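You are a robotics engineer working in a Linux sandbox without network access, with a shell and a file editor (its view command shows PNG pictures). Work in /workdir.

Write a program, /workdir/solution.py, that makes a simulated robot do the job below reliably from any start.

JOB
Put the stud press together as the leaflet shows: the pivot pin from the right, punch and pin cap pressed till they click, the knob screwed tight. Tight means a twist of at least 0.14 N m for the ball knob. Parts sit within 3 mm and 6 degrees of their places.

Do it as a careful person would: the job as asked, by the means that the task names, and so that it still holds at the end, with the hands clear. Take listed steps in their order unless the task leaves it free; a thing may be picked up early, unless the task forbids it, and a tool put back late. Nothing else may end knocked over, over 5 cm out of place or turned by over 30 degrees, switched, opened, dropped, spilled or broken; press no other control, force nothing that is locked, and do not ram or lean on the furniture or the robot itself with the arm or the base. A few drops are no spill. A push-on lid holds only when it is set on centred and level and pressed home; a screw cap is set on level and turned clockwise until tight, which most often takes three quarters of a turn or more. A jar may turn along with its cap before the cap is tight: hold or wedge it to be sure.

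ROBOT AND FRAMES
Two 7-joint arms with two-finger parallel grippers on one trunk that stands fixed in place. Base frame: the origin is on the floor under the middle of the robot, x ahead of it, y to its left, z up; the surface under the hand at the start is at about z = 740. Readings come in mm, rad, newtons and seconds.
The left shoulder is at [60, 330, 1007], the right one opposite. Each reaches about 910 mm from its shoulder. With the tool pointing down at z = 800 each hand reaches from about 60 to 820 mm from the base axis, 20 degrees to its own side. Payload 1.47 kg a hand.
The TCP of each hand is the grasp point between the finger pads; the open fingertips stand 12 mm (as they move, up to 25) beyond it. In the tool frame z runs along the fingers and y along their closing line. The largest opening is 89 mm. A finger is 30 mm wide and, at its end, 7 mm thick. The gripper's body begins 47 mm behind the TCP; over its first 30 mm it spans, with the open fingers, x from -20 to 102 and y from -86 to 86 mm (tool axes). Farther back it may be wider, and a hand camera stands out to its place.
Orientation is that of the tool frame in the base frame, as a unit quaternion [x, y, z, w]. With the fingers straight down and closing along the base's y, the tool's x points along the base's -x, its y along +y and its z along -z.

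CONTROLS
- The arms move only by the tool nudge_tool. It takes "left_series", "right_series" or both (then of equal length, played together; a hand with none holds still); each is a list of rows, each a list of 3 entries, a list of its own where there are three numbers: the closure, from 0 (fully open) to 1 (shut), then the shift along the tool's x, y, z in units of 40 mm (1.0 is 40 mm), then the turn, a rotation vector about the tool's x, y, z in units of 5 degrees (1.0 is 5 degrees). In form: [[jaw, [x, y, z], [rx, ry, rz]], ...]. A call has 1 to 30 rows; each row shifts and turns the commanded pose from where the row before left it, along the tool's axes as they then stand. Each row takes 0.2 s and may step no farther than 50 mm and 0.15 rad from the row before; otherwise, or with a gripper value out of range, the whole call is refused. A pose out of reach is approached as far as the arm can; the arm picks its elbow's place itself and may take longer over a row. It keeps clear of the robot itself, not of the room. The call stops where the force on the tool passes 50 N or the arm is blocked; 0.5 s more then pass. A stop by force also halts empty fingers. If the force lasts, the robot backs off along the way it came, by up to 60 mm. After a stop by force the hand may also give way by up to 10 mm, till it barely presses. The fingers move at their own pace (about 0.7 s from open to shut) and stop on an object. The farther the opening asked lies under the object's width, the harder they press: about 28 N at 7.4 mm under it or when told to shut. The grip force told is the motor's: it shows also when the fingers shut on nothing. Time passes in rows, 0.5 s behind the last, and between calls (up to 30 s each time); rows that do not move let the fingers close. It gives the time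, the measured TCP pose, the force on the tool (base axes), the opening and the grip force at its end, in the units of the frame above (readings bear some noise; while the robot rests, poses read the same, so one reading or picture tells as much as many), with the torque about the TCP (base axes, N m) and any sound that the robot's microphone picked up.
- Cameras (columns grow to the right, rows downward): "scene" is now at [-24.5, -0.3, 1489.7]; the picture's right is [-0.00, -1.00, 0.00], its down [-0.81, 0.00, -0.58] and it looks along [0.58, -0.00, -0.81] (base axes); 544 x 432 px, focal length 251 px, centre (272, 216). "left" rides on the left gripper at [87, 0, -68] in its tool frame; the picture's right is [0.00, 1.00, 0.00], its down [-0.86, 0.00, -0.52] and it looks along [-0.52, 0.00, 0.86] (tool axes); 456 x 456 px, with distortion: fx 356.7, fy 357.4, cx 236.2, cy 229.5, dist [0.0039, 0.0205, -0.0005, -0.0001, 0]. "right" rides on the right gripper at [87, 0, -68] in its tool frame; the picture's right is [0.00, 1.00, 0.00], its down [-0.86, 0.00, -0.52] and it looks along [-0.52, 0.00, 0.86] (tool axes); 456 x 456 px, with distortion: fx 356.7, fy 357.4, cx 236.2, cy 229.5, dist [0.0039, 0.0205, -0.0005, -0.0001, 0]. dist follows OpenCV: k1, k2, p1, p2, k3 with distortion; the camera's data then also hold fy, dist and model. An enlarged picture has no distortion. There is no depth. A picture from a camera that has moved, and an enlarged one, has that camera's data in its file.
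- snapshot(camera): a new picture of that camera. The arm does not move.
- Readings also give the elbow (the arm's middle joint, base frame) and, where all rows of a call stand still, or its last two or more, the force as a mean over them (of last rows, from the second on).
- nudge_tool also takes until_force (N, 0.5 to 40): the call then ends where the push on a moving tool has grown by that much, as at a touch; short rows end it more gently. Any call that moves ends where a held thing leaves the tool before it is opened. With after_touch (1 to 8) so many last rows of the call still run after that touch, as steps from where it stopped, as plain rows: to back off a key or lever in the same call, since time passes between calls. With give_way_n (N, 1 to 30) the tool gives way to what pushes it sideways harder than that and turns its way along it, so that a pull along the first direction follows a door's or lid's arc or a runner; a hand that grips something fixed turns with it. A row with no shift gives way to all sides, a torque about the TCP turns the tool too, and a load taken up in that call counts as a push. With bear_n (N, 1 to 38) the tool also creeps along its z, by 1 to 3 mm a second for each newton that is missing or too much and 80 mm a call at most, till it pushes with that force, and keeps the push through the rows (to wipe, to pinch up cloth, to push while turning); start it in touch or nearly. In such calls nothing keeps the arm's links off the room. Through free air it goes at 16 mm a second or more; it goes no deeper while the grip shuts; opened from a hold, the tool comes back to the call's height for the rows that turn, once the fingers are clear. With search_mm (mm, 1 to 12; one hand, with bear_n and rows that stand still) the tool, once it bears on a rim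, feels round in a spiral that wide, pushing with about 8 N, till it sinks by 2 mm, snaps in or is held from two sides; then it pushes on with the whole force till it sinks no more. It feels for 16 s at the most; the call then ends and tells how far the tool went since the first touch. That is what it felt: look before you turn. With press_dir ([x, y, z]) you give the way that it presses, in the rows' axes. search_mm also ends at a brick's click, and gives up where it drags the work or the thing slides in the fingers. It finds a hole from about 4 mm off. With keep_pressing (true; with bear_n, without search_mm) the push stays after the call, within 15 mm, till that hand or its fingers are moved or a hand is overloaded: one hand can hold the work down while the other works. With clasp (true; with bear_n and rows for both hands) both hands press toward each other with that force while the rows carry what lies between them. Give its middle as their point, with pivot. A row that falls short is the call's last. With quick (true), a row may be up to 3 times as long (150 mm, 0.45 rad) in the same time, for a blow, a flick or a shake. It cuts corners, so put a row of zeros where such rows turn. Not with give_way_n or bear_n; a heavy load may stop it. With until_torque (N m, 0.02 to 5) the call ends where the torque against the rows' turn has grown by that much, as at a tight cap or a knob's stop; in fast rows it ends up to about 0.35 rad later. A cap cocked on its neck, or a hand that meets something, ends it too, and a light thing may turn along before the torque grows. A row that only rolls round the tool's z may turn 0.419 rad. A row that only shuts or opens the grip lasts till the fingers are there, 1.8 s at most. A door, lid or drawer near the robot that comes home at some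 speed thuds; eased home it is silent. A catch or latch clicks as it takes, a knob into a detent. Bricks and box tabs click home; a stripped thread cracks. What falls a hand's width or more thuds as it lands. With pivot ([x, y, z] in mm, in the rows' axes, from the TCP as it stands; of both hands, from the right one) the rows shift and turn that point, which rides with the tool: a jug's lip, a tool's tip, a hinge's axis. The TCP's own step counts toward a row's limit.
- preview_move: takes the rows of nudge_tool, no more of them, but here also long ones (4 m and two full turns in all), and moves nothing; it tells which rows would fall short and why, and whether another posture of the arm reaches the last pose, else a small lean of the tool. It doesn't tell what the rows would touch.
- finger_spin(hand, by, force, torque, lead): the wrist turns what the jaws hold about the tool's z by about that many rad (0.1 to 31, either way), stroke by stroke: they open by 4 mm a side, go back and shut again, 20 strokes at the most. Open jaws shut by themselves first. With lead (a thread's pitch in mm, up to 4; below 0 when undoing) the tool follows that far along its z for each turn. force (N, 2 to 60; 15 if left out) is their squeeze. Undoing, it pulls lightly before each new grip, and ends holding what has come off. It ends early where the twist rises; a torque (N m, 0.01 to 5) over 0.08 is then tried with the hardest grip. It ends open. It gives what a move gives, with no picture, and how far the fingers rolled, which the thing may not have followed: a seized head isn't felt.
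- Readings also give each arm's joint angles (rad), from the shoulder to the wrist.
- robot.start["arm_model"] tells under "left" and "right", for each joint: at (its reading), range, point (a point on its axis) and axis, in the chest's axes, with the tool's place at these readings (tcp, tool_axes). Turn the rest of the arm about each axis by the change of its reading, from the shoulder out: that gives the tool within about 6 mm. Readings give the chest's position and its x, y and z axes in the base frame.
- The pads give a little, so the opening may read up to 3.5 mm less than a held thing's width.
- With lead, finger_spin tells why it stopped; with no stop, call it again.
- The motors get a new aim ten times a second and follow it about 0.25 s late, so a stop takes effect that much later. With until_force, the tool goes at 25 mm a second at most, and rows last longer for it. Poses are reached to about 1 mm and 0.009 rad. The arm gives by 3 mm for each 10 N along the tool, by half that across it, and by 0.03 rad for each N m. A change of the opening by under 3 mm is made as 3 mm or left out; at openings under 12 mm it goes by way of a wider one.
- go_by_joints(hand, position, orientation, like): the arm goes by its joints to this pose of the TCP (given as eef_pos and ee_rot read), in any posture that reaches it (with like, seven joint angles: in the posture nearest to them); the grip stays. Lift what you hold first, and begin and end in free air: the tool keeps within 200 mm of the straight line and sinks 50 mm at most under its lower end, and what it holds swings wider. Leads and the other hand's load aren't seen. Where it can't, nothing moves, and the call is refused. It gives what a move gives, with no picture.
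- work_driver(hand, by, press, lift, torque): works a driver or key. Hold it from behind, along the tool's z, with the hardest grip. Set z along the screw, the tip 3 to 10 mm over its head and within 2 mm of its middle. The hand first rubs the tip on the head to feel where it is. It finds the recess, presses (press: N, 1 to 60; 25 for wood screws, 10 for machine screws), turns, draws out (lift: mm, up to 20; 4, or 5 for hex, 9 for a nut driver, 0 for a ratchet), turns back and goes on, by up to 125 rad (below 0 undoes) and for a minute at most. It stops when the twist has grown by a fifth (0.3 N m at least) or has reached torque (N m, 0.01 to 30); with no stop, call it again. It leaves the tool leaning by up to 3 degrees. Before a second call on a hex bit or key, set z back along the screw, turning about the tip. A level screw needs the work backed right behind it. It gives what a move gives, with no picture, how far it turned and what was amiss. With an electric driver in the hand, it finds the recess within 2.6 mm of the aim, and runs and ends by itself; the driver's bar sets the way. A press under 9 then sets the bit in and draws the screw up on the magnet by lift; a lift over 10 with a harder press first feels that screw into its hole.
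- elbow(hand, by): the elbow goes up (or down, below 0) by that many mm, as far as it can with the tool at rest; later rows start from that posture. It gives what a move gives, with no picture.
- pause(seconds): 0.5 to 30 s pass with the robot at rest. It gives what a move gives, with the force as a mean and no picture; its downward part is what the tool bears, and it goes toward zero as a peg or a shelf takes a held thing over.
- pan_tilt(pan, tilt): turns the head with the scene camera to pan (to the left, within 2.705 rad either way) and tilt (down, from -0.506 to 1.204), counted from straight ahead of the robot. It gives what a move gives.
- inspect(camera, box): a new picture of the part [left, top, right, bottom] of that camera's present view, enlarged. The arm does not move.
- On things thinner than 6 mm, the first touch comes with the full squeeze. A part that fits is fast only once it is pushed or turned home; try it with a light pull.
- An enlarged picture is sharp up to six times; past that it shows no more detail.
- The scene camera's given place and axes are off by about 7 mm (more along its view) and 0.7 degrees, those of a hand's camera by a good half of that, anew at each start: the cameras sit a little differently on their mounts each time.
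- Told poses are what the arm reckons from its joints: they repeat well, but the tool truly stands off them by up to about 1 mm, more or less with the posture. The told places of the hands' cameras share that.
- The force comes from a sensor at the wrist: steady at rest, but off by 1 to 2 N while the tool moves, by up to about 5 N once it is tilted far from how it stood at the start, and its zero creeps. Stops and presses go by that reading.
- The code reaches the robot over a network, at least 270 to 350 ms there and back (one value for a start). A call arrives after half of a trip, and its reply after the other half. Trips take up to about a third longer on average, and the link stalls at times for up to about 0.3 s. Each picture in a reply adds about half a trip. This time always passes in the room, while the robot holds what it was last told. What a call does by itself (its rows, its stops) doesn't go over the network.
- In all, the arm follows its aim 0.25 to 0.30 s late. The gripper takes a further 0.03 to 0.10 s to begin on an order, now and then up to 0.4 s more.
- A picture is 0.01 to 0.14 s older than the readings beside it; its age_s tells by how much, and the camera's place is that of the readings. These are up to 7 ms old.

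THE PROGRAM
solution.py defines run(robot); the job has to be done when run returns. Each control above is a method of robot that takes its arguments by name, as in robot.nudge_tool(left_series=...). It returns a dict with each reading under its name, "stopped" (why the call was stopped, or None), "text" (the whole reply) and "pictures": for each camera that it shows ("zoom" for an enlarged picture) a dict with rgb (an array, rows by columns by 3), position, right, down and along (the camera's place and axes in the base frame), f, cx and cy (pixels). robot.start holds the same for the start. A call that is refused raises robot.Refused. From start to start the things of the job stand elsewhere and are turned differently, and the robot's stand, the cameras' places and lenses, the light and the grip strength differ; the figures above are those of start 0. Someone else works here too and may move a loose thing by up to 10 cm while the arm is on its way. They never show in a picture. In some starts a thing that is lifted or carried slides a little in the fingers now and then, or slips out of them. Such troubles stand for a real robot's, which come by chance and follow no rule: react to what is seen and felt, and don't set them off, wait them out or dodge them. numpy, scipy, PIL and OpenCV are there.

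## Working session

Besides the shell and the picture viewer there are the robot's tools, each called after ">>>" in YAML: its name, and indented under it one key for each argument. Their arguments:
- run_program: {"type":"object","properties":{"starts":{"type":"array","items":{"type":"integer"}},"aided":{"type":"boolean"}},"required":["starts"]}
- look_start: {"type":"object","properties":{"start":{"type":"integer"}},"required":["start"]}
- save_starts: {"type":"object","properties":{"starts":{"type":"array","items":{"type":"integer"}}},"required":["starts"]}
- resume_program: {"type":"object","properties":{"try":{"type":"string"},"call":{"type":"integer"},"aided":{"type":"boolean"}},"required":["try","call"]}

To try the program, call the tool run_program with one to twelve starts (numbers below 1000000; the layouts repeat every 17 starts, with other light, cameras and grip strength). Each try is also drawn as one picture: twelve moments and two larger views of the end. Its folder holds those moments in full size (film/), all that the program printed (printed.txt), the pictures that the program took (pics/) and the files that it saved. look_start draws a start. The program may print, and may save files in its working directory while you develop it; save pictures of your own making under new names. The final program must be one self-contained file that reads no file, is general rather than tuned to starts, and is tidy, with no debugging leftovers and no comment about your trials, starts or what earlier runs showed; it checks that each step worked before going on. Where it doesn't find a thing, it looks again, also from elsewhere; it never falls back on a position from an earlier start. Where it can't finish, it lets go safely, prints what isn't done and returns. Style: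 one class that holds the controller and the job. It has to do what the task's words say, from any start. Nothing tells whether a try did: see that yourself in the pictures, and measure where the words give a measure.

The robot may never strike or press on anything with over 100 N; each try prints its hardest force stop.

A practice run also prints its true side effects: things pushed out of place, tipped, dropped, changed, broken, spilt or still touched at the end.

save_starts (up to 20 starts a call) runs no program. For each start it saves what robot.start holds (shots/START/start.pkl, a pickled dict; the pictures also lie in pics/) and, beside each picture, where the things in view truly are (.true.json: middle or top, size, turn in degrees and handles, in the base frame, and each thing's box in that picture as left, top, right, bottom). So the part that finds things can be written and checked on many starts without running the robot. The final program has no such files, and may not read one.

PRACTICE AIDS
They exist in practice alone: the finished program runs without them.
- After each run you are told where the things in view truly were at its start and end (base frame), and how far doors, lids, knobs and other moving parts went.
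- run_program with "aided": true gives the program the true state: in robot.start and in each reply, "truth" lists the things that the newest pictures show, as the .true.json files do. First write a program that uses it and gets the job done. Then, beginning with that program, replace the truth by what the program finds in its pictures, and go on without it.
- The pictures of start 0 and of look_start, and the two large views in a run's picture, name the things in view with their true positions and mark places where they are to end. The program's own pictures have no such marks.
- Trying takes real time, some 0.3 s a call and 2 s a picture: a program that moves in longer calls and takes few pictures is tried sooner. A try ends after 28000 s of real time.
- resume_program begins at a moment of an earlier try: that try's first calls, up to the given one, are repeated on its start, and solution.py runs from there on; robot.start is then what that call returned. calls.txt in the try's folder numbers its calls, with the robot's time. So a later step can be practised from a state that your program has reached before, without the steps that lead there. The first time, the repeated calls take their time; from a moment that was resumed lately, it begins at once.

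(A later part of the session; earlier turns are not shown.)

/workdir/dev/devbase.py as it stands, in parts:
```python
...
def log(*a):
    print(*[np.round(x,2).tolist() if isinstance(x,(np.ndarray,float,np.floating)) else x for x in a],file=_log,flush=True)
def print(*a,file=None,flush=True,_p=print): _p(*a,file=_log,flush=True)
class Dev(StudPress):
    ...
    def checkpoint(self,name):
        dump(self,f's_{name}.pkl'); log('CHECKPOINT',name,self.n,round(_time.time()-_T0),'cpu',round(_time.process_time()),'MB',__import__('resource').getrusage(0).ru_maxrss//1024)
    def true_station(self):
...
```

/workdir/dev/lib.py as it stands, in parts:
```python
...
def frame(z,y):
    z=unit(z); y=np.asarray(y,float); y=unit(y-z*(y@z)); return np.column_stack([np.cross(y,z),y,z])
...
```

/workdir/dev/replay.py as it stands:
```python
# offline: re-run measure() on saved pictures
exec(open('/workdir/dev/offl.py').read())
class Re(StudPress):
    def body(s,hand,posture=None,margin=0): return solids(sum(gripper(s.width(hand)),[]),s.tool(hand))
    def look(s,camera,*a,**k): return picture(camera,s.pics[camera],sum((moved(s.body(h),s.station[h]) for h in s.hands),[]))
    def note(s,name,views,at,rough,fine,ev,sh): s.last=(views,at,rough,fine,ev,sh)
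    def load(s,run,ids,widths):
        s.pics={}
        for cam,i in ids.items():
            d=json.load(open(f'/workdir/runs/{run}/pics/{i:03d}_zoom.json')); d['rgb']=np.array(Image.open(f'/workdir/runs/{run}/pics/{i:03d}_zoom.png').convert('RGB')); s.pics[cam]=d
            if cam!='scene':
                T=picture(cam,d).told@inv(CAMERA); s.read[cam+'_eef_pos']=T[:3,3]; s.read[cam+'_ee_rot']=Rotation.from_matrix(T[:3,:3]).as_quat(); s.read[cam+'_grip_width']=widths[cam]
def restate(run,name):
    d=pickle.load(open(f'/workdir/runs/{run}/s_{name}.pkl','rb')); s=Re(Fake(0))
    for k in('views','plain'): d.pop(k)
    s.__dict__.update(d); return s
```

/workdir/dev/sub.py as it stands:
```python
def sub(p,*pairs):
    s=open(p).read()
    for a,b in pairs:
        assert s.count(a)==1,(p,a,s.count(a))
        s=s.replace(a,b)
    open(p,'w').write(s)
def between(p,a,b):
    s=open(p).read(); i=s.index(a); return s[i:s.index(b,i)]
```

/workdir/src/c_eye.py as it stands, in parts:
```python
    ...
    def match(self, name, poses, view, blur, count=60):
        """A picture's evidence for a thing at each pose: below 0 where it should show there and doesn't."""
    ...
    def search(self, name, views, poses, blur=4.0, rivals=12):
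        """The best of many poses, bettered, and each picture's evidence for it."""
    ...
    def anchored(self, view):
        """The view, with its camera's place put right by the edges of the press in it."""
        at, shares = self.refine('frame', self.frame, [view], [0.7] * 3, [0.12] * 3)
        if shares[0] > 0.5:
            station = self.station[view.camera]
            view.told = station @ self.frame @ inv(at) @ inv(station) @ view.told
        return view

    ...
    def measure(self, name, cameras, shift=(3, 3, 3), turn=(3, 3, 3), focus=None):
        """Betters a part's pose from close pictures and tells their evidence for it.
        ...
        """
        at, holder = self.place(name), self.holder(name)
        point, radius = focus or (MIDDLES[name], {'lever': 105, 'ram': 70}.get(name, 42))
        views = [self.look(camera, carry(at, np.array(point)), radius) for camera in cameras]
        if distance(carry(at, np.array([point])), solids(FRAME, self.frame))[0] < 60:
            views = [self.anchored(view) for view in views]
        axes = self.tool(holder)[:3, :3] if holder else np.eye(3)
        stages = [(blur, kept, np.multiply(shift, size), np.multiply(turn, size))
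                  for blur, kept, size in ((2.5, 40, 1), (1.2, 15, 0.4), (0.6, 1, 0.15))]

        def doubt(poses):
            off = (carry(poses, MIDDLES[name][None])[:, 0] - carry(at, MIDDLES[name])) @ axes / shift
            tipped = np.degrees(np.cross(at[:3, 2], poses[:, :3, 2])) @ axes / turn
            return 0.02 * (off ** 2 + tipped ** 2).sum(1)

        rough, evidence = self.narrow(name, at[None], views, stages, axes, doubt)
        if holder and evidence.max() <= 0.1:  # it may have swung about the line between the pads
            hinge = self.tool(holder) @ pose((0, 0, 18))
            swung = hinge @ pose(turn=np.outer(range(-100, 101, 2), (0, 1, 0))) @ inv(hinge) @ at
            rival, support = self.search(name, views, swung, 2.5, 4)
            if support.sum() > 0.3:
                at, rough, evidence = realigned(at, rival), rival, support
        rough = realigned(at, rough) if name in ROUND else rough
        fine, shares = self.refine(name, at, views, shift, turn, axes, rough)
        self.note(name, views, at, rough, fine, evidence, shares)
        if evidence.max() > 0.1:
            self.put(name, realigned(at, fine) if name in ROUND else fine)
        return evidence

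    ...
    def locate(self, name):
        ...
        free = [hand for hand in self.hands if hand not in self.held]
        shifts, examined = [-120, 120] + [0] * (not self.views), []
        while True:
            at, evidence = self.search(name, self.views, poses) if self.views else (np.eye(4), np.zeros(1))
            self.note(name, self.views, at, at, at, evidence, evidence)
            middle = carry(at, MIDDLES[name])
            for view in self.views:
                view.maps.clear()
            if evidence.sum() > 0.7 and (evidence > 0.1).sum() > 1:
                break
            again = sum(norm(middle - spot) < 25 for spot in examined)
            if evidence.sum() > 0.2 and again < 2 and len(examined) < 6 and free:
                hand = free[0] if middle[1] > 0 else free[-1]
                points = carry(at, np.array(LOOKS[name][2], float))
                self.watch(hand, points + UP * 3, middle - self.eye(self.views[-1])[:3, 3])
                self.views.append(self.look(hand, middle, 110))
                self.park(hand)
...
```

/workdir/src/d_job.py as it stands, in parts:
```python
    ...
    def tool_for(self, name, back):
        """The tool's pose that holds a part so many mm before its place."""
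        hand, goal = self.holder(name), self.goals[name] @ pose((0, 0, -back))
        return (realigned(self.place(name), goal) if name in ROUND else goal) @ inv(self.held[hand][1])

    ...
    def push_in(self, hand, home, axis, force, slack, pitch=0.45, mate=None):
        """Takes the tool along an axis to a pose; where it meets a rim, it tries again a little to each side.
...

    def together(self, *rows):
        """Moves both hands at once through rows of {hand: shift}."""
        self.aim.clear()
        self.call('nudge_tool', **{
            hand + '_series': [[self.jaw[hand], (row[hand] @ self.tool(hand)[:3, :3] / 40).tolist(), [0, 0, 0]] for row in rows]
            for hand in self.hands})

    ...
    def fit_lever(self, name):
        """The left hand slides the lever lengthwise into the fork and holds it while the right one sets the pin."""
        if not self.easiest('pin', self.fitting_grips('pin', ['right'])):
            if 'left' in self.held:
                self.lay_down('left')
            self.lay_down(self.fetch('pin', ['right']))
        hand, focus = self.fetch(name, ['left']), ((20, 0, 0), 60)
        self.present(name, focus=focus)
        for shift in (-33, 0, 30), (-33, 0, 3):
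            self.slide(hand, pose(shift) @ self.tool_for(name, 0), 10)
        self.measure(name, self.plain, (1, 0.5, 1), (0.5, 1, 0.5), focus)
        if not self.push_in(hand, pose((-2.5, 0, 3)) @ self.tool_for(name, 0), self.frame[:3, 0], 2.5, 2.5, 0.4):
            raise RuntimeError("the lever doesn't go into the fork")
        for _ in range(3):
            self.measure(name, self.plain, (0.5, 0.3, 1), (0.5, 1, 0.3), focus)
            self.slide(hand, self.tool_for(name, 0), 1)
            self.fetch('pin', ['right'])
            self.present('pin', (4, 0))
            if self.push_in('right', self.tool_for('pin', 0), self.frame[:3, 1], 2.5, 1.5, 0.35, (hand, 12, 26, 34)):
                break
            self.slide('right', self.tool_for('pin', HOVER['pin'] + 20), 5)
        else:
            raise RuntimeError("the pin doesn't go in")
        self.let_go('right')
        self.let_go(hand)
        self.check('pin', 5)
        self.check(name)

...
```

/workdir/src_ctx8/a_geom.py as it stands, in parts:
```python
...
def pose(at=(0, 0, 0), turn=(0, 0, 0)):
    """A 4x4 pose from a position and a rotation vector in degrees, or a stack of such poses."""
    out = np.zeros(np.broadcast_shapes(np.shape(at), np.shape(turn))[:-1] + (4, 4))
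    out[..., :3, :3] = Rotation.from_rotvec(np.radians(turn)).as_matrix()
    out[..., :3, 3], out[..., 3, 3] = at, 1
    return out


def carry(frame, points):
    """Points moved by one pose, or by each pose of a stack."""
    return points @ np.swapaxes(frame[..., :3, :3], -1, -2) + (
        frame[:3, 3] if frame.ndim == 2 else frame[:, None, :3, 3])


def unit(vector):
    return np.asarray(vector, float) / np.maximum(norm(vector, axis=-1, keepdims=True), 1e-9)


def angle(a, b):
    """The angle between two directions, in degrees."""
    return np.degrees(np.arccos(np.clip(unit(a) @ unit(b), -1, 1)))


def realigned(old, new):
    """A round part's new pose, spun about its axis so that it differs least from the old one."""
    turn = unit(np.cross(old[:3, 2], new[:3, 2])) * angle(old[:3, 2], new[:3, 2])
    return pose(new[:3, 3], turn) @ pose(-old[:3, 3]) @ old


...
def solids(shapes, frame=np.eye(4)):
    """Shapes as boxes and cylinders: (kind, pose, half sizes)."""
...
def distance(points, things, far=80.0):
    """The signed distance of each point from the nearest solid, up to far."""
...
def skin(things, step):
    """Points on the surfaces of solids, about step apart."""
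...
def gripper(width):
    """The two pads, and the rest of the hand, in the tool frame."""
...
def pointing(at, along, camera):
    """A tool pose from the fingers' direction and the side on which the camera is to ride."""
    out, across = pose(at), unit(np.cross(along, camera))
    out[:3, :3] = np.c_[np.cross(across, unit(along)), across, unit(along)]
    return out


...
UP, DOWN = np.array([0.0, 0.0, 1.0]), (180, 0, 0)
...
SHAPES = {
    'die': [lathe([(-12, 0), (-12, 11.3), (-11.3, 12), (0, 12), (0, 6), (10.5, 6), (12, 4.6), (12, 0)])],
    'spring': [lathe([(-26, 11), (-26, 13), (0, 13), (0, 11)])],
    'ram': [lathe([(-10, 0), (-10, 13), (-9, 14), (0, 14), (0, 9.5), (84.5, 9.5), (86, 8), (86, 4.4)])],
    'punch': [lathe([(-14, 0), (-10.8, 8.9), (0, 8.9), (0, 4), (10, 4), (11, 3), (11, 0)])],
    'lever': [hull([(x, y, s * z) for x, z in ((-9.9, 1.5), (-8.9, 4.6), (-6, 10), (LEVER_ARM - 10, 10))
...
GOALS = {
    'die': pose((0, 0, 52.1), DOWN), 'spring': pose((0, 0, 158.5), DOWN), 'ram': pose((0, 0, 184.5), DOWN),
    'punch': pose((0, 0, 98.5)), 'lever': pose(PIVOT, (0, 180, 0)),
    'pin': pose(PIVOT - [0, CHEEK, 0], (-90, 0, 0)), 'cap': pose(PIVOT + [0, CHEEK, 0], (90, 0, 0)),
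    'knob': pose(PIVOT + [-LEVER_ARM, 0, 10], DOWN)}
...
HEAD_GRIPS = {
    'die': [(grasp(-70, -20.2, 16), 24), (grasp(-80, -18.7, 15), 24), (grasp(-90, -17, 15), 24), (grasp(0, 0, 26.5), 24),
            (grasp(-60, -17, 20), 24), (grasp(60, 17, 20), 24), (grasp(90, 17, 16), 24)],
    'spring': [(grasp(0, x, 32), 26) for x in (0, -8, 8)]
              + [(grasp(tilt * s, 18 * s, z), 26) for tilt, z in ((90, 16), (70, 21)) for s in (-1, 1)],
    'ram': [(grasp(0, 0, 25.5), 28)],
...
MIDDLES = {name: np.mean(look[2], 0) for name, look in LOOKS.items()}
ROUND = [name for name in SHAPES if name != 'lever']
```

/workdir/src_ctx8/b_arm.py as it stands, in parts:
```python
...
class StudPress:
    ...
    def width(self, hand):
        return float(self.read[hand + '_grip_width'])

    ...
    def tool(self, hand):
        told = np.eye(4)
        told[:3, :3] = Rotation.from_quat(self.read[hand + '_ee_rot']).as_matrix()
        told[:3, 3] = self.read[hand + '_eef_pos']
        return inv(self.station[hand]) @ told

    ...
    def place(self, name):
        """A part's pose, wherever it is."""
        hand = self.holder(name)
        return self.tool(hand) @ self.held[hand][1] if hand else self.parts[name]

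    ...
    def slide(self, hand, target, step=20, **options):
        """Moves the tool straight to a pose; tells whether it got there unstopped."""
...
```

```bash
cd /workdir && cat >> dev/replay.py <<'E'
import glob,re,json
def at_M(run,k,ck):
    """state with the pictures of measurement k"""
    s=restate(run,ck); n=0; last=[]; w={'left':89,'right':89}
    for l in open(f'/workdir/runs/{run}/log.txt'):
        m=re.match(r'#\d+ inspect (\w+)',l)
        if m: last.append((m[1],n)); n+=1
        m=re.match(r'#\d+ t\d+ \w+ ([lr]) .* w ([\d.]+) F',l)
        if m: w['left' if m[1]=='l' else 'right']=float(m[2])
        m=re.match(r'  M(\d+) (\w+) (\w*) at',l)
        if m and int(m[1])==k: break
    fs=sorted(glob.glob(f'/workdir/runs/{run}/pics/*_zoom.json'))
    s.load(run,{c:int(fs[i].split('/')[-1].split('_')[0]) for c,i in last[-len(m[3]):]},w); s.plain=dict.fromkeys(s.pics); s.line=l.strip()
    return s
E
cat > /tmp/t4.py <<'E'
exec(open('/workdir/dev/replay.py').read())
for k in (32,39,40,41,42):
    s=at_M('042_start62',k,'punch'); s.parts.pop('lever'); s.held={'left':('lever',HEAD_GRIPS['lever'][0][0])}
    at=s.place('lever')
    if at[0,0]>0: s.held={'left':('lever',HEAD_GRIPS['lever'][1][0])}; at=s.place('lever')
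    views=[s.anchored(s.look(c)) for c in s.plain]
    hinge=s.tool('left')@pose((0,0,18)); sw=hinge@pose(turn=np.outer(range(-16,17,2),(0,1,0)))@inv(hinge)@at
    print(k,at[:3,3])
    for v in views: print('   ',v.camera,s.match('lever',sw,v,2.5))
    sw=hinge@pose(turn=np.outer(range(-100,101,2),(0,1,0)))@inv(hinge)@at
    r,sup=s.search('lever',views,sw,2.5,4); print('   ',r[:3,3],r[:3,2],sup)
E
OMP_NUM_THREADS=1 timeout 500 python3 /tmp/t4.py; grep -h "^  M[0-9]* [a-z]* [slr]\{3,\} at" runs/04[012]*/log.txt | grep -v "sh \[" | python3 -c "
import sys,re,collections,numpy as np
st=collections.defaultdict(list)
for l in sys.stdin:
    n=l.split()[1]; ev=sorted(map(float,re.search(r'ev \[(.*?)\]',l)[1].split(',')))[::-1]; st[n].append(np.round(ev[:3],2).tolist())
for n,v in st.items(): print(n,len(v),sorted(v,key=sum)[:5] if n!='lever' else sorted(v,key=sum)[11:17])"
```

```text
32 [ 35.69   0.16 235.21]
    scene [0.05 0.07 0.03 0.01 0.03 0.11 0.12 0.08 0.08 0.08 0.08 0.09 0.08 0.06 0.06 0.06 0.05]
    right [-0.04 -0.04 -0.07 -0.07 -0.05  0.01  0.09  0.17  0.21  0.19  0.12  0.02 -0.05 -0.07 -0.07 -0.07 -0.07]
    left [0.23 0.24 0.28 0.26 0.29 0.29 0.25 0.3  0.28 0.32 0.35 0.32 0.31 0.26 0.27 0.23 0.21]
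    [ 37.67   0.39 234.81] [-0.    0.01 -1.  ] [0.09 0.25 0.21]
39 [ 35.75  -0.41 255.31]
    scene [0.09 0.09 0.1  0.09 0.09 0.07 0.04 0.01 0.02 0.09 0.1  0.08 0.09 0.1  0.1  0.07 0.08]
    right [-0.07 -0.07 -0.07 -0.07 -0.07  0.02  0.03  0.07  0.13  0.14  0.08 -0.02 -0.09 -0.1  -0.07 -0.07 -0.07]
    left [0.22 0.22 0.22 0.26 0.23 0.22 0.23 0.24 0.25 0.24 0.24 0.25 0.31 0.19 0.18 0.17 0.25]
    [ 36.26  -0.46 258.74] [ 0.05 -0.01 -1.  ] [0.07 0.08 0.18]
40 [ 36.41   0.16 231.97]
    scene [0.05 0.08 0.05 0.07 0.02 0.05 0.04 0.06 0.02 0.01 0.06 0.09 0.09 0.12 0.13 0.12 0.1 ]
    right [-0.04 -0.04 -0.04 -0.04  0.01  0.01  0.04  0.08  0.13  0.17  0.15  0.05 -0.05 -0.08 -0.07 -0.07 -0.07]
    left [0.23 0.22 0.22 0.24 0.23 0.26 0.22 0.21 0.24 0.28 0.29 0.27 0.21 0.22 0.19 0.27 0.31]
    [ 37.23  -0.37 235.31] [-0.    0.01 -1.  ] [0.06 0.09 0.12]
41 [  3.56   0.72 204.79]
    scene [0.01 0.01 0.03 0.06 0.03 0.08 0.04 0.03 0.11 0.07 0.12 0.09 0.09 0.07 0.1  0.08 0.11]
    right [-0.04 -0.04 -0.04 -0.07 -0.04 -0.04  0.02  0.03  0.07  0.09  0.03 -0.03 -0.09 -0.09 -0.07 -0.07 -0.07]
    left [0.19 0.2  0.22 0.23 0.24 0.24 0.21 0.22 0.23 0.26 0.29 0.29 0.26 0.23 0.23 0.3  0.31]
    [  1.06   1.22 204.2 ] [-0.04  0.01 -1.  ] [0.14 0.01 0.14]
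42 [ 33.02   0.42 206.09]
    scene [0.05 0.05 0.03 0.04 0.06 0.08 0.08 0.08 0.08 0.1  0.11 0.13 0.11 0.12 0.14 0.12 0.08]
    right [-0.04 -0.04 -0.04 -0.04 -0.04 -0.04 -0.04 -0.04 -0.04 -0.04 -0.04 -0.04 -0.04 -0.04 -0.04 -0.07 -0.07]
    left [0.18 0.2  0.2  0.2  0.23 0.23 0.23 0.23 0.22 0.26 0.26 0.28 0.24 0.21 0.22 0.21 0.29]
    [ 28.94  -1.4  228.51] [ 0.25 -0.02 -0.97] [ 0.08 -0.04  0.22]
lever 27 [[0.13, 0.12, 0.11], [0.51, 0.45, 0.45], [0.54, 0.45, 0.43], [0.54, 0.51, 0.37], [0.5, 0.48, 0.44], [0.57, 0.45, 0.42]]
knob 18 [[0.47, 0.46, 0.36], [0.53, 0.48, 0.35], [0.52, 0.47, 0.39], [0.51, 0.48, 0.47], [0.55, 0.48, 0.44]]
cap 16 [[0.46, 0.45, 0.41], [0.49, 0.47, 0.42], [0.51, 0.5, 0.39], [0.51, 0.45, 0.44], [0.5, 0.48, 0.45]]
ram 20 [[0.2, 0.16, 0.15], [0.22, 0.17, 0.14], [0.23, 0.2, 0.15], [0.38, 0.26, -0.0], [0.31, 0.25, 0.15]]
spring 18 [[0.31, 0.15, 0.12], [0.33, 0.24, 0.14], [0.34, 0.22, 0.17], [0.42, 0.18, 0.14], [0.42, 0.17, 0.17]]
pin 2 [[0.62, 0.29, 0.03], [0.67, 0.25, 0.2]]
```

View /workdir/runs/042_start62/M40_lever.jpg

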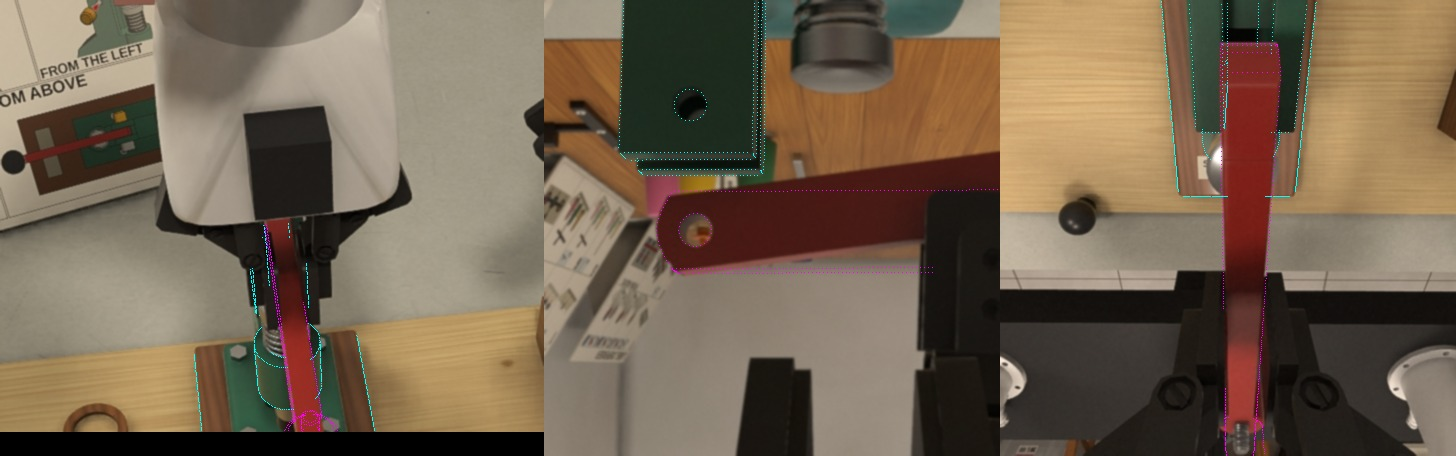

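```bash
cd /workdir && W=190 dev/l.sh 042_start59 "CHECKPOINT die" "CHECKPOINT spring" | cut -c1-190 | head -10; python3 - <<'E'
exec(open('/workdir/dev/sub.py').read())
sub('/workdir/src/c_eye.py',
(between('/workdir/src/c_eye.py',"        if holder and evidence.max() <= 0.1:","        rough = realigned"),
"""        if holder:  # it may also have slid or swung far between the pads
            x, z, swing = np.mgrid[-15:16:2.5, -15:16:2.5, -60:61:3].reshape(3, -1, 1)
            pads = self.tool(holder) @ pose((0, 0, 18))
            slid = pads @ pose(x * (1, 0, 0) + z * UP, swing * (0, 1, 0)) @ inv(pads) @ at
            slid = slid[np.argsort(-sum(self.match(name, slid, view, 2.5) for view in views))[:300]]
            rival, support = self.narrow(name, slid, views, [
                (blur, kept, np.array([1, 0.4, 1]) * blur, np.array([0.3, 1, 0.3]) * blur)
                for blur, kept in ((2, 100), (1.2, 30), (0.8, 10), (0.6, 1))], axes)
            if support.sum() > max(evidence.sum() + 0.1, 0.25):
                at, rough, evidence = realigned(at, rival) if name in ROUND else rival, rival, support
"""),
("""            if evidence.sum() > 0.7 and (evidence > 0.1).sum() > 1:""",
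"""            if evidence.sum() > 0.7 and (evidence > 0.1).sum() > 1 and np.sort(evidence)[-3:].sum() > 0.45:"""))
sub('/workdir/src/d_job.py',
("""            if self.push_in('right', self.tool_for('pin', 0), self.frame[:3, 1], 2.5, 1.5, 0.35, (hand, 12, 26, 34)):
                break
""","""            if (self.push_in('right', self.tool_for('pin', 0), self.frame[:3, 1], 2.5, 1.5, 0.35, (hand, 12, 26, 34))
                    and self.resists(hand, -self.frame[:3, 0])):
                break
"""),
("""    def together(self""","""    def resists(self, hand, way):
        \"\"\"Whether what a hand holds stands a light pull.\"\"\"
        start = self.tool(hand)
        free = self.slide(hand, pose(way * 6) @ start, 1, until_force=3)
        self.slide(hand, start, 2)
        return not free

    def together(self"""))
E
cat > /tmp/t5.py <<'E'
exec(open('/workdir/dev/replay.py').read())
import sys
ORD=['die','spring','ram','punch','lever','cap','knob']
def test(run,only=None):
    L=open(f'/workdir/runs/{run}/log.txt').read().split('\n'); ck=None
    for l in L:
        if l.startswith('CHECKPOINT'): ck=l.split()[1]
        m=re.match(r'  M(\d+) (\w+) (srl|lr) at (\[.*?\]) ax (\[.*?\])',l)
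        if not m or not ck or (only and int(m[1]) not in only): continue
        s=at_M(run,int(m[1]),ck); name=m[2]; p,ax=np.array(eval(m[4])),unit(eval(m[5]))
        at=realigned(GOALS[name],pointing(p,ax,[0.3,0.5,0.8]))
        mid=carry(at,MIDDLES[name]); hs=[h for h in s.hands if norm(s.tool(h)[:3,3]-mid)<70 and s.width(h)<35 and distance(carry(inv(s.tool(h))@at,skin(solids(SHAPES[name]),3)),solids(gripper(s.width(h))[0])).min()<1.5]
        if not hs: continue
        s.parts.pop(name,None); s.held={hs[0]:(name,inv(s.tool(hs[0]))@at)}
        if name=='pin': s.parts['lever']=s.goals['lever']
        log=[]; nar=s.narrow
        def narrow(*a,**k): r=nar(*a,**k); log.append(r); return r
        s.narrow=narrow; t=time.time(); ev=s.measure(name,list(s.plain),(3,1,3),(1.5,4,1.5)); (r0,e0),(r1,e1)=log[-2:]
        f=s.place(name); d=norm(carry(f,MIDDLES[name])-mid)
        gain=e1.sum()-e0.sum()
        if only or gain>0.05 or d>1.5: print(run,m[1],name,'gain %.2f'%gain,e0,e1,'moved',carry(f,MIDDLES[name])-mid,'%.1f deg'%angle(ax,f[:3,2]),'%.1fs'%(time.time()-t),l[l.index("('true"):],flush=True)
        else: print(name[0],end='',flush=True)
if len(sys.argv)>1:
    for r in sys.argv[1:]: test(r); print()
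else:
    test('042_start62',(39,40,41,42)); test('041_start58',(37,38)); test('040_start48',(29,30))
E
OMP_NUM_THREADS=1 timeout 500 python3 /tmp/t5.py
```

```text
/workdir/runs/042_start59
CHECKPOINT die 86 335 cpu 84 MB 656
 M11 frame s at [-0.1 -0.1 0.0] ax [0.0 0.0 1.0] d [-0.0 -0.0 0.0] 0.0 ev [0.38] sh [0.91] ('true' [10.0 0.0 108.0] 0)
 M12 spring l at [113.7 102.2 -0.1] ax [-0.002 -0.006 -1.0] d [-1.1 0.8 0.0] 0.3 ev [0.58] sh [0.8] ('true' [114.0 102.0 13.0] 0)
#102 t197 l [116.9 94.6 49.9] w 38.4 F [-0.1 -0.0 1.0] uf7 st 2
At the spring: the left hand met something on its way to the spring.
#103 t200 l [116.2 95.4 95.0] w 38.4 F [-0.4 -0.1 -0.1] uf12
#104 t203 r [-77.3 -432.6 419.1] w 88.8 F [0.2 -0.0 0.0] uf12
 M13 frame s at [-0.1 -0.1 0.0] ax [-0.0 0.0 1.0] d [0.0 0.0 0.0] 0.0 ev [0.38] sh [0.92] ('true' [10.0 0.0 108.0] 0)
 M14 spring at [0.0 0.0 0.0] ax [0.0 0.0 1.0] d [0.0 0.0 0.0] 0.0 ev [0.0] sh ('true' [99.0 76.0 13.0] 0)
042_start62 39 lever gain 0.36 [0.08 0.08 0.16] [0.04 0.32 0.31] moved [  1.25  -0.36 -10.35] 7.5 deg 1.2s ('true', [-47.0, 0.0, 250.0], 10)
042_start62 40 lever gain 0.35 [0.08 0.08 0.11] [0.08 0.22 0.32] moved [  0.79  -0.73 -10.09] 7.2 deg 1.2s ('true', [-47.0, 0.0, 230.0], 8)
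042_start62 41 lever gain 0.26 [0.1  0.04 0.19] [0.1 0.2 0.3] moved [ 0.78 -0.87 -9.71] 7.5 deg 1.2s ('true', [-79.0, 0.0, 203.0], 8)
042_start62 42 lever gain 0.22 [ 0.1  -0.    0.17] [0.07 0.13 0.29] moved [ 1.45 -0.69 -9.66] 7.6 deg 1.3s ('true', [-50.0, 0.0, 204.0], 8)
041_start58 37 pin gain -0.00 [-0.    0.47 -0.  ] [ 0.01  0.46 -0.  ] moved [-1.64 -2.49 -2.62] 1.8 deg 1.2s ('true', [37.0, -71.0, 201.0], 93)
041_start58 38 pin gain -0.00 [-0.01  0.4   0.01] [-0.02  0.33  0.09] moved [0.49 1.07 0.88] 0.3 deg 1.4s ('true', [38.0, -53.0, 201.0], 92)
040_start48 29 ram gain 0.70 [-0.08 -0.07  0.07] [0.1  0.26 0.26] moved [15.37  3.19  2.85] 17.1 deg 1.2s ('true', [16.0, 3.0, 264.0], 158)
040_start48 30 ram gain 0.84 [-0.07 -0.1   0.06] [0.07 0.25 0.42] moved [29.33  7.82 16.52] 50.2 deg 1.2s ('true', [30.0, 8.0, 256.0], 131)
```

```bash
cd /workdir && cat > /tmp/t6.py <<'E'
exec(open('/workdir/dev/replay.py').read())
for k,p in ((37,(40,-83.8,205.2)),(38,(40,-66.2,205.0))):
  for seed in range(5):
    s=at_M('041_start58',k,'punch'); s.rng=np.random.default_rng(seed); s.parts['lever']=s.goals['lever']; s.parts.pop('pin')
    s.held={'right':('pin',HEAD_GRIPS['pin'][0][0])}; at=s.place('pin')
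    log=[]; nar=s.narrow
    def narrow(*a,**k): r=nar(*a,**k); log.append(r); return r
    s.narrow=narrow; s.measure('pin',list(s.plain),(3,1,3),(1.5,4,1.5))
    c=lambda T: carry(T,np.array([0,0,13.35]))
    print(k,c(at),'->',[(c(r),e) for r,e in log],c(s.place('pin')),s.place('pin')[:3,2],s.last[-1])
print(s.line)
E
OMP_NUM_THREADS=1 timeout 500 python3 /tmp/t6.py | sed 's/array//g'
```

```text
37 [ 38.81 -70.21 205.19] -> [(([ 37.26, -70.38, 202.16]), ([ 0.02,  0.45, -0.  ])), (([ 37.5 , -69.84, 202.55]), ([ 0.01,  0.47, -0.  ]))] [ 37.17 -70.7  202.18] [-0.05  1.   -0.05] [0.49 0.78 0.6 ]
37 [ 38.81 -70.21 205.19] -> [(([ 38.97, -68.25, 205.45]), ([-0.02,  0.37, -0.  ])), (([ 37.33, -70.34, 202.27]), ([ 0.02,  0.46, -0.  ]))] [ 37.17 -70.76 202.17] [-0.05  1.   -0.05] [0.52 0.8  0.6 ]
37 [ 38.81 -70.21 205.19] -> [(([ 39.11, -68.24, 205.51]), ([-0.02,  0.38, -0.  ])), (([ 37.29, -70.4 , 202.19]), ([ 0.01,  0.45, -0.  ]))] [ 37.17 -70.76 202.17] [-0.05  1.   -0.05] [0.51 0.8  0.53]
37 [ 38.81 -70.21 205.19] -> [(([ 39.06, -68.33, 205.47]), ([-0.02,  0.37, -0.  ])), (([ 37.33, -70.21, 202.2 ]), ([ 0.01,  0.46, -0.  ]))] [ 37.17 -70.75 202.17] [-0.05  1.   -0.05] [0.51 0.79 0.53]
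37 [ 38.81 -70.21 205.19] -> [(([ 37.63, -69.45, 202.7 ]), ([-0.  ,  0.46, -0.  ])), (([ 37.27, -70.38, 202.2 ]), ([ 0.02,  0.44, -0.  ]))] [ 37.18 -70.69 202.19] [-0.05  1.   -0.05] [0.48 0.78 0.6 ]
38 [ 38.97 -53.3  205.3 ] -> [(([ 38.55, -51.65, 204.48]), ([-0.02,  0.4 ,  0.03])), (([ 37.67, -53.05, 202.51]), ([-0.05,  0.46,  0.11]))] [ 37.45 -53.5  202.01] [-0.04  1.   -0.03] [0.19 0.77 0.64]
38 [ 38.97 -53.3  205.3 ] -> [(([ 39.19, -51.48, 205.06]), ([-0.  ,  0.39,  0.02])), (([ 37.77, -50.47, 202.95]), ([-0.02,  0.34,  0.08]))] [ 38.98 -50.65 204.61] [-0.03  1.   -0.01] [0.33 0.74 0.4 ]
38 [ 38.97 -53.3  205.3 ] -> [(([ 37.98, -52.43, 203.24]), ([-0.04,  0.4 ,  0.07])), (([ 37.63, -50.58, 202.62]), ([-0.02,  0.35,  0.08]))] [ 37.46 -53.42 202.04] [-0.04  1.   -0.03] [0.21 0.77 0.69]
38 [ 38.97 -53.3  205.3 ] -> [(([ 39.26, -51.01, 205.49]), ([-0.  ,  0.4 ,  0.01])), (([ 37.65, -50.85, 202.54]), ([-0.02,  0.34,  0.07]))] [ 39.09 -50.51 204.96] [-0.03  1.   -0.01] [0.27 0.61 0.39]
38 [ 38.97 -53.3  205.3 ] -> [(([ 38.45, -51.77, 204.27]), ([-0.02,  0.39,  0.03])), (([ 37.7 , -50.7 , 202.48]), ([-0.02,  0.35,  0.07]))] [ 38.12 -52.07 203.19] [-0.04  1.   -0.02] [0.35 0.79 0.51]
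M38 pin srl at [39.5, -63.9, 204.9] ax [-0.034, 0.999, -0.013] d [-0.1, 0.0, -0.2] 0.9 r-f 0.6 ev [-0.01, 0.38, 0.01] sh [0.3, 0.74, 0.42] ('true', [38.0, -53.0, 201.0], 92)
```

```bash
cd /workdir && sed -i 's/max(evidence.sum() + 0.1, 0.25)/max(evidence.sum() + 0.05, 0.25)/' src/c_eye.py && (OMP_NUM_THREADS=1 timeout 560 python3 /tmp/t5.py 041_start47 041_start48 041_start53 041_start56 041_start58 > /tmp/o1.txt 2>&1 &) ; OMP_NUM_THREADS=1 timeout 560 python3 /tmp/t5.py 042_start57 042_start59 042_start61 042_start63 040_start35 | cut -c1-200; sleep 15; cut -c1-200 /tmp/o1.txt
```

```text
s042_start57 14 spring gain 0.08 [-0.    0.19  0.33] [0.01 0.2  0.38] moved [ 1.43  0.8  -0.37] 2.6 deg 1.5s ('true', [1.0, 0.0, 181.0], 1)
rrrpp042_start57 26 punch gain 0.07 [-0.15  0.33  0.25] [-0.15  0.4   0.25] moved [-0.12  0.17  0.06] 0.1 deg 1.2s ('true', [-22.0, 22.0, 99.0], 178)
lll042_start57 33 lever gain 0.00 [0.07 0.11 0.25] [0.09 0.12 0.22] moved [ 3.18 -0.79  0.23] 0.2 deg 1.3s ('true', [-46.0, -2.0, 214.0], 0)
ppcc042_start57 52 knob gain 0.11 [0.17 0.28 0.52] [0.15 0.25 0.69] moved [ 0.1  -0.47 -0.24] 40.0 deg 1.1s ('true', [-129.0, -3.0, 272.0], 0)
042_start57 53 knob gain 0.08 [0.1  0.16 0.41] [0.04 0.1  0.61] moved [-0.28 -0.02 -0.46] 44.4 deg 1.1s ('true', [-128.0, -3.0, 250.0], 1)

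042_start59 17 spring gain -0.01 [0.   0.29 0.37] [0.   0.28 0.37] moved [ 1.35  0.46 -0.48] 3.1 deg 1.5s ('true', [2.0, 1.0, 202.0], 0)
srrrpppl042_start59 35 lever gain 0.05 [0.07 0.19 0.17] [0.1  0.18 0.2 ] moved [ 0.08 -1.52 -0.02] 0.1 deg 1.2s ('true', [-46.0, -3.0, 241.0], 0)
llppcckk
ssrrrpppllllppcckk
ssrrrpppllllllllppcck042_start63 63 knob gain 0.08 [0.06 0.22 0.38] [0.06 0.19 0.49] moved [0.19 0.1  0.06] 22.2 deg 1.1s ('true', [-126.0, -2.0, 249.0], 0)

ssrrrpppllllppcckk
ssrrrpppllllppcc041_start47 54 knob gain 0.10 [0.05 0.18 0.63] [0.05 0.2  0.7 ] moved [-0.08 -0.11  0.15] 25.8 deg 1.1s ('true', [-127.0, 0.0, 273.0], 0)
041_start47 55 knob gain 0.14 [0.06 0.15 0.56] [0.05 0.21 0.65] moved [-0.57 -0.4   0.81] 33.2 deg 1.1s ('true', [-127.0, -2.0, 250.0], 0)
kk
ssrrrppp041_start48 30 lever gain 0.06 [0.11 0.25 0.03] [0.08 0.17 0.21] moved [-9.81 -1.31 -0.28] 1.6 deg 1.3s ('true', [-45.0, -3.0, 261.0], 0)
ll041_start48 33 lever gain 0.07 [0.17 0.05 0.16] [0.16 0.07 0.21] moved [ 1.85 -1.02 -0.24] 1.1 deg 1.4s ('true', [-46.0, -2.0, 213.0], 0)
ppccckk
ssrrrpppll041_start53 32 lever gain -0.03 [0.03 0.15 0.35] [0.06 0.13 0.32] moved [ 0.7  -1.81 -0.58] 0.2 deg 1.4s ('true', [-78.0, -3.0, 213.0], 1)
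lppcckk
041_start56 14 spring gain 0.02 [-0.01  0.24  0.31] [-0.    0.22  0.33] moved [1.11 0.92 0.81] 0.8 deg 1.5s ('true', [1.0, 0.0, 202.0], 0)
041_start56 15 spring gain 0.11 [0.02 0.12 0.27] [0.02 0.26 0.24] moved [2.16 1.4  0.5 ] 9.6 deg 1.6s ('true', [1.0, 0.0, 182.0], 2)
rrrpppl041_start56 32 lever gain -0.01 [0.09 0.22 0.2 ] [0.07 0.2  0.23] moved [ 1.17 -1.85 -0.04] 0.7 deg 1.4s ('true', [-46.0, -3.0, 241.0], 1)
041_start56 33 lever gain -0.05 [0.03 0.17 0.28] [0.04 0.15 0.25] moved [ 0.09 -1.8   0.18] 1.4 deg 1.3s ('true', [-79.0, -3.0, 214.0], 1)
041_start56 34 lever gain -0.01 [0.08 0.15 0.22] [0.05 0.13 0.24] moved [ 1.53 -0.11  0.69] 0.1 deg 1.4s ('true', [-46.0, -3.0, 214.0], 1)
ppcck041_start56 54 knob gain 0.19 [0.06 0.18 0.42] [0.06 0.25 0.55] moved [-0.19 -0.04  0.3 ] 26.0 deg 1.1s ('true', [-127.0, -6.0, 250.0], 0)

s041_start58 14 spring gain 0.08 [0.02 0.22 0.26] [0.05 0.22 0.31] moved [ 2.39  1.07 -0.48] 9.0 deg 1.5s ('true', [2.0, 0.0, 181.0], 1)
rrrppp041_start58 32 lever gain 0.01 [0.06 0.2  0.2 ] [0.13 0.16 0.18] moved [-0.1  -2.57  0.15] 2.2 deg 1.2s ('true', [-45.0, -7.0, 260.0], 0)
041_start58 33 lever gain 0.05 [0.09 0.13 0.2 ] [0.11 0.19 0.16] moved [ 0.23 -2.11  0.31] 0.8 deg 1.2s ('true', [-45.0, -6.0, 241.0], 0)
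041_start58 34 lever gain 0.05 [0.09 0.12 0.25] [0.14 0.14 0.22] moved [-0.04 -2.23  0.19] 0.3 deg 1.2s ('true', [-78.0, -5.0, 214.0], 0)
041_start58 35 lever gain 0.01 [0.13 0.08 0.2 ] [0.18 0.02 0.23] moved [-0.97 -2.04  0.03] 0.1 deg 1.4s ('true', [-46.0, -6.0, 214.0], 0)
041_start58 37 pin gain -0.00 [-0.    0.47 -0.  ] [ 0.01  0.46 -0.  ] moved [-1.64 -2.49 -2.62] 1.8 deg 1.2s ('true', [37.0, -71.0, 201.0], 93)
pcck041_start58 51 knob gain 0.11 [0.05 0.2  0.5 ] [0.04 0.24 0.57] moved [0.33 0.13 0.18] 26.1 deg 1.2s ('true', [-126.0, -7.0, 250.0], 3)
```

```bash
cd /workdir && sed -i 's/max(evidence.sum() + 0.05, 0.25)/max(1.4 * evidence.sum() + 0.05, 0.25)/; s/for blur, kept, size in ((2.5, 40, 1), (1.2, 15, 0.4), (0.6, 1, 0.15))\]/for blur, kept, size in ((2.5, 100, 1), (1.2, 60, 0.6), (0.8, 30, 0.4), (0.6, 10, 0.25), (0.6, 1, 0.1))]/' src/c_eye.py && OMP_NUM_THREADS=1 timeout 500 python3 /tmp/t6.py | sed 's/array//g' | cut -c1-220
```

```text
37 [ 38.81 -70.21 205.19] -> [(([ 37.34, -70.35, 202.27]), ([ 0.02,  0.46, -0.  ])), (([ 37.53, -69.79, 202.56]), ([-0.01,  0.47, -0.  ]))] [ 37.17 -70.7  202.18] [-0.05  1.   -0.05] [0.47 0.8  0.6 ]
37 [ 38.81 -70.21 205.19] -> [(([ 37.52, -69.8 , 202.67]), ([-0.  ,  0.47, -0.  ])), (([ 37.25, -70.37, 202.17]), ([ 0.02,  0.46, -0.  ]))] [ 37.17 -70.7  202.18] [-0.05  1.   -0.05] [0.47 0.79 0.58]
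37 [ 38.81 -70.21 205.19] -> [(([ 37.34, -70.35, 202.35]), ([ 0.01,  0.46, -0.  ])), (([ 37.29, -70.35, 202.24]), ([ 0.02,  0.46, -0.  ]))] [ 37.17 -70.71 202.17] [-0.05  1.   -0.05] [0.49 0.79 0.6 ]
37 [ 38.81 -70.21 205.19] -> [(([ 37.34, -70.23, 202.26]), ([ 0.01,  0.46, -0.  ])), (([ 37.23, -70.34, 202.23]), ([ 0.02,  0.46, -0.  ]))] [ 37.17 -70.71 202.18] [-0.05  1.   -0.05] [0.45 0.79 0.58]
37 [ 38.81 -70.21 205.19] -> [(([ 37.38, -70.28, 202.49]), ([ 0.01,  0.45, -0.  ])), (([ 37.28, -70.24, 202.19]), ([ 0.01,  0.46, -0.  ]))] [ 37.16 -70.74 202.16] [-0.05  1.   -0.05] [0.47 0.79 0.52]
38 [ 38.97 -53.3  205.3 ] -> [(([ 37.92, -52.21, 203.37]), ([-0.03,  0.45,  0.08])), (([ 37.92, -52.22, 203.1 ]), ([-0.03,  0.47,  0.06]))] [ 37.47 -53.39 202.06] [-0.05  1.   -0.03] [0.31 0.77 0.71]
38 [ 38.97 -53.3  205.3 ] -> [(([ 37.7 , -53.22, 202.45]), ([-0.05,  0.45,  0.11])), (([ 37.54, -53.17, 202.56]), ([-0.06,  0.43,  0.12]))] [ 37.41 -53.59 201.93] [-0.04  1.   -0.03] [0.28 0.77 0.71]
38 [ 38.97 -53.3  205.3 ] -> [(([ 37.7 , -52.99, 202.78]), ([-0.05,  0.44,  0.11])), (([ 37.73, -52.98, 202.32]), ([-0.05,  0.45,  0.1 ]))] [ 37.43 -53.51 201.98] [-0.04  1.   -0.03] [0.21 0.77 0.69]
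38 [ 38.97 -53.3  205.3 ] -> [(([ 37.72, -53.03, 202.54]), ([-0.06,  0.46,  0.11])), (([ 37.72, -50.08, 202.87]), ([-0.03,  0.32,  0.1 ]))] [ 37.44 -53.49 201.99] [-0.04  1.   -0.03] [0.19 0.77 0.66]
38 [ 38.97 -53.3  205.3 ] -> [(([ 37.74, -52.81, 202.71]), ([-0.05,  0.46,  0.1 ])), (([ 37.79, -50.69, 202.69]), ([-0.02,  0.35,  0.07]))] [ 37.46 -53.44 202.03] [-0.04  1.   -0.03] [0.21 0.78 0.69]
M38 pin srl at [39.5, -63.9, 204.9] ax [-0.034, 0.999, -0.013] d [-0.1, 0.0, -0.2] 0.9 r-f 0.6 ev [-0.01, 0.38, 0.01] sh [0.3, 0.74, 0.42] ('true', [38.0, -53.0, 201.0], 92)
```

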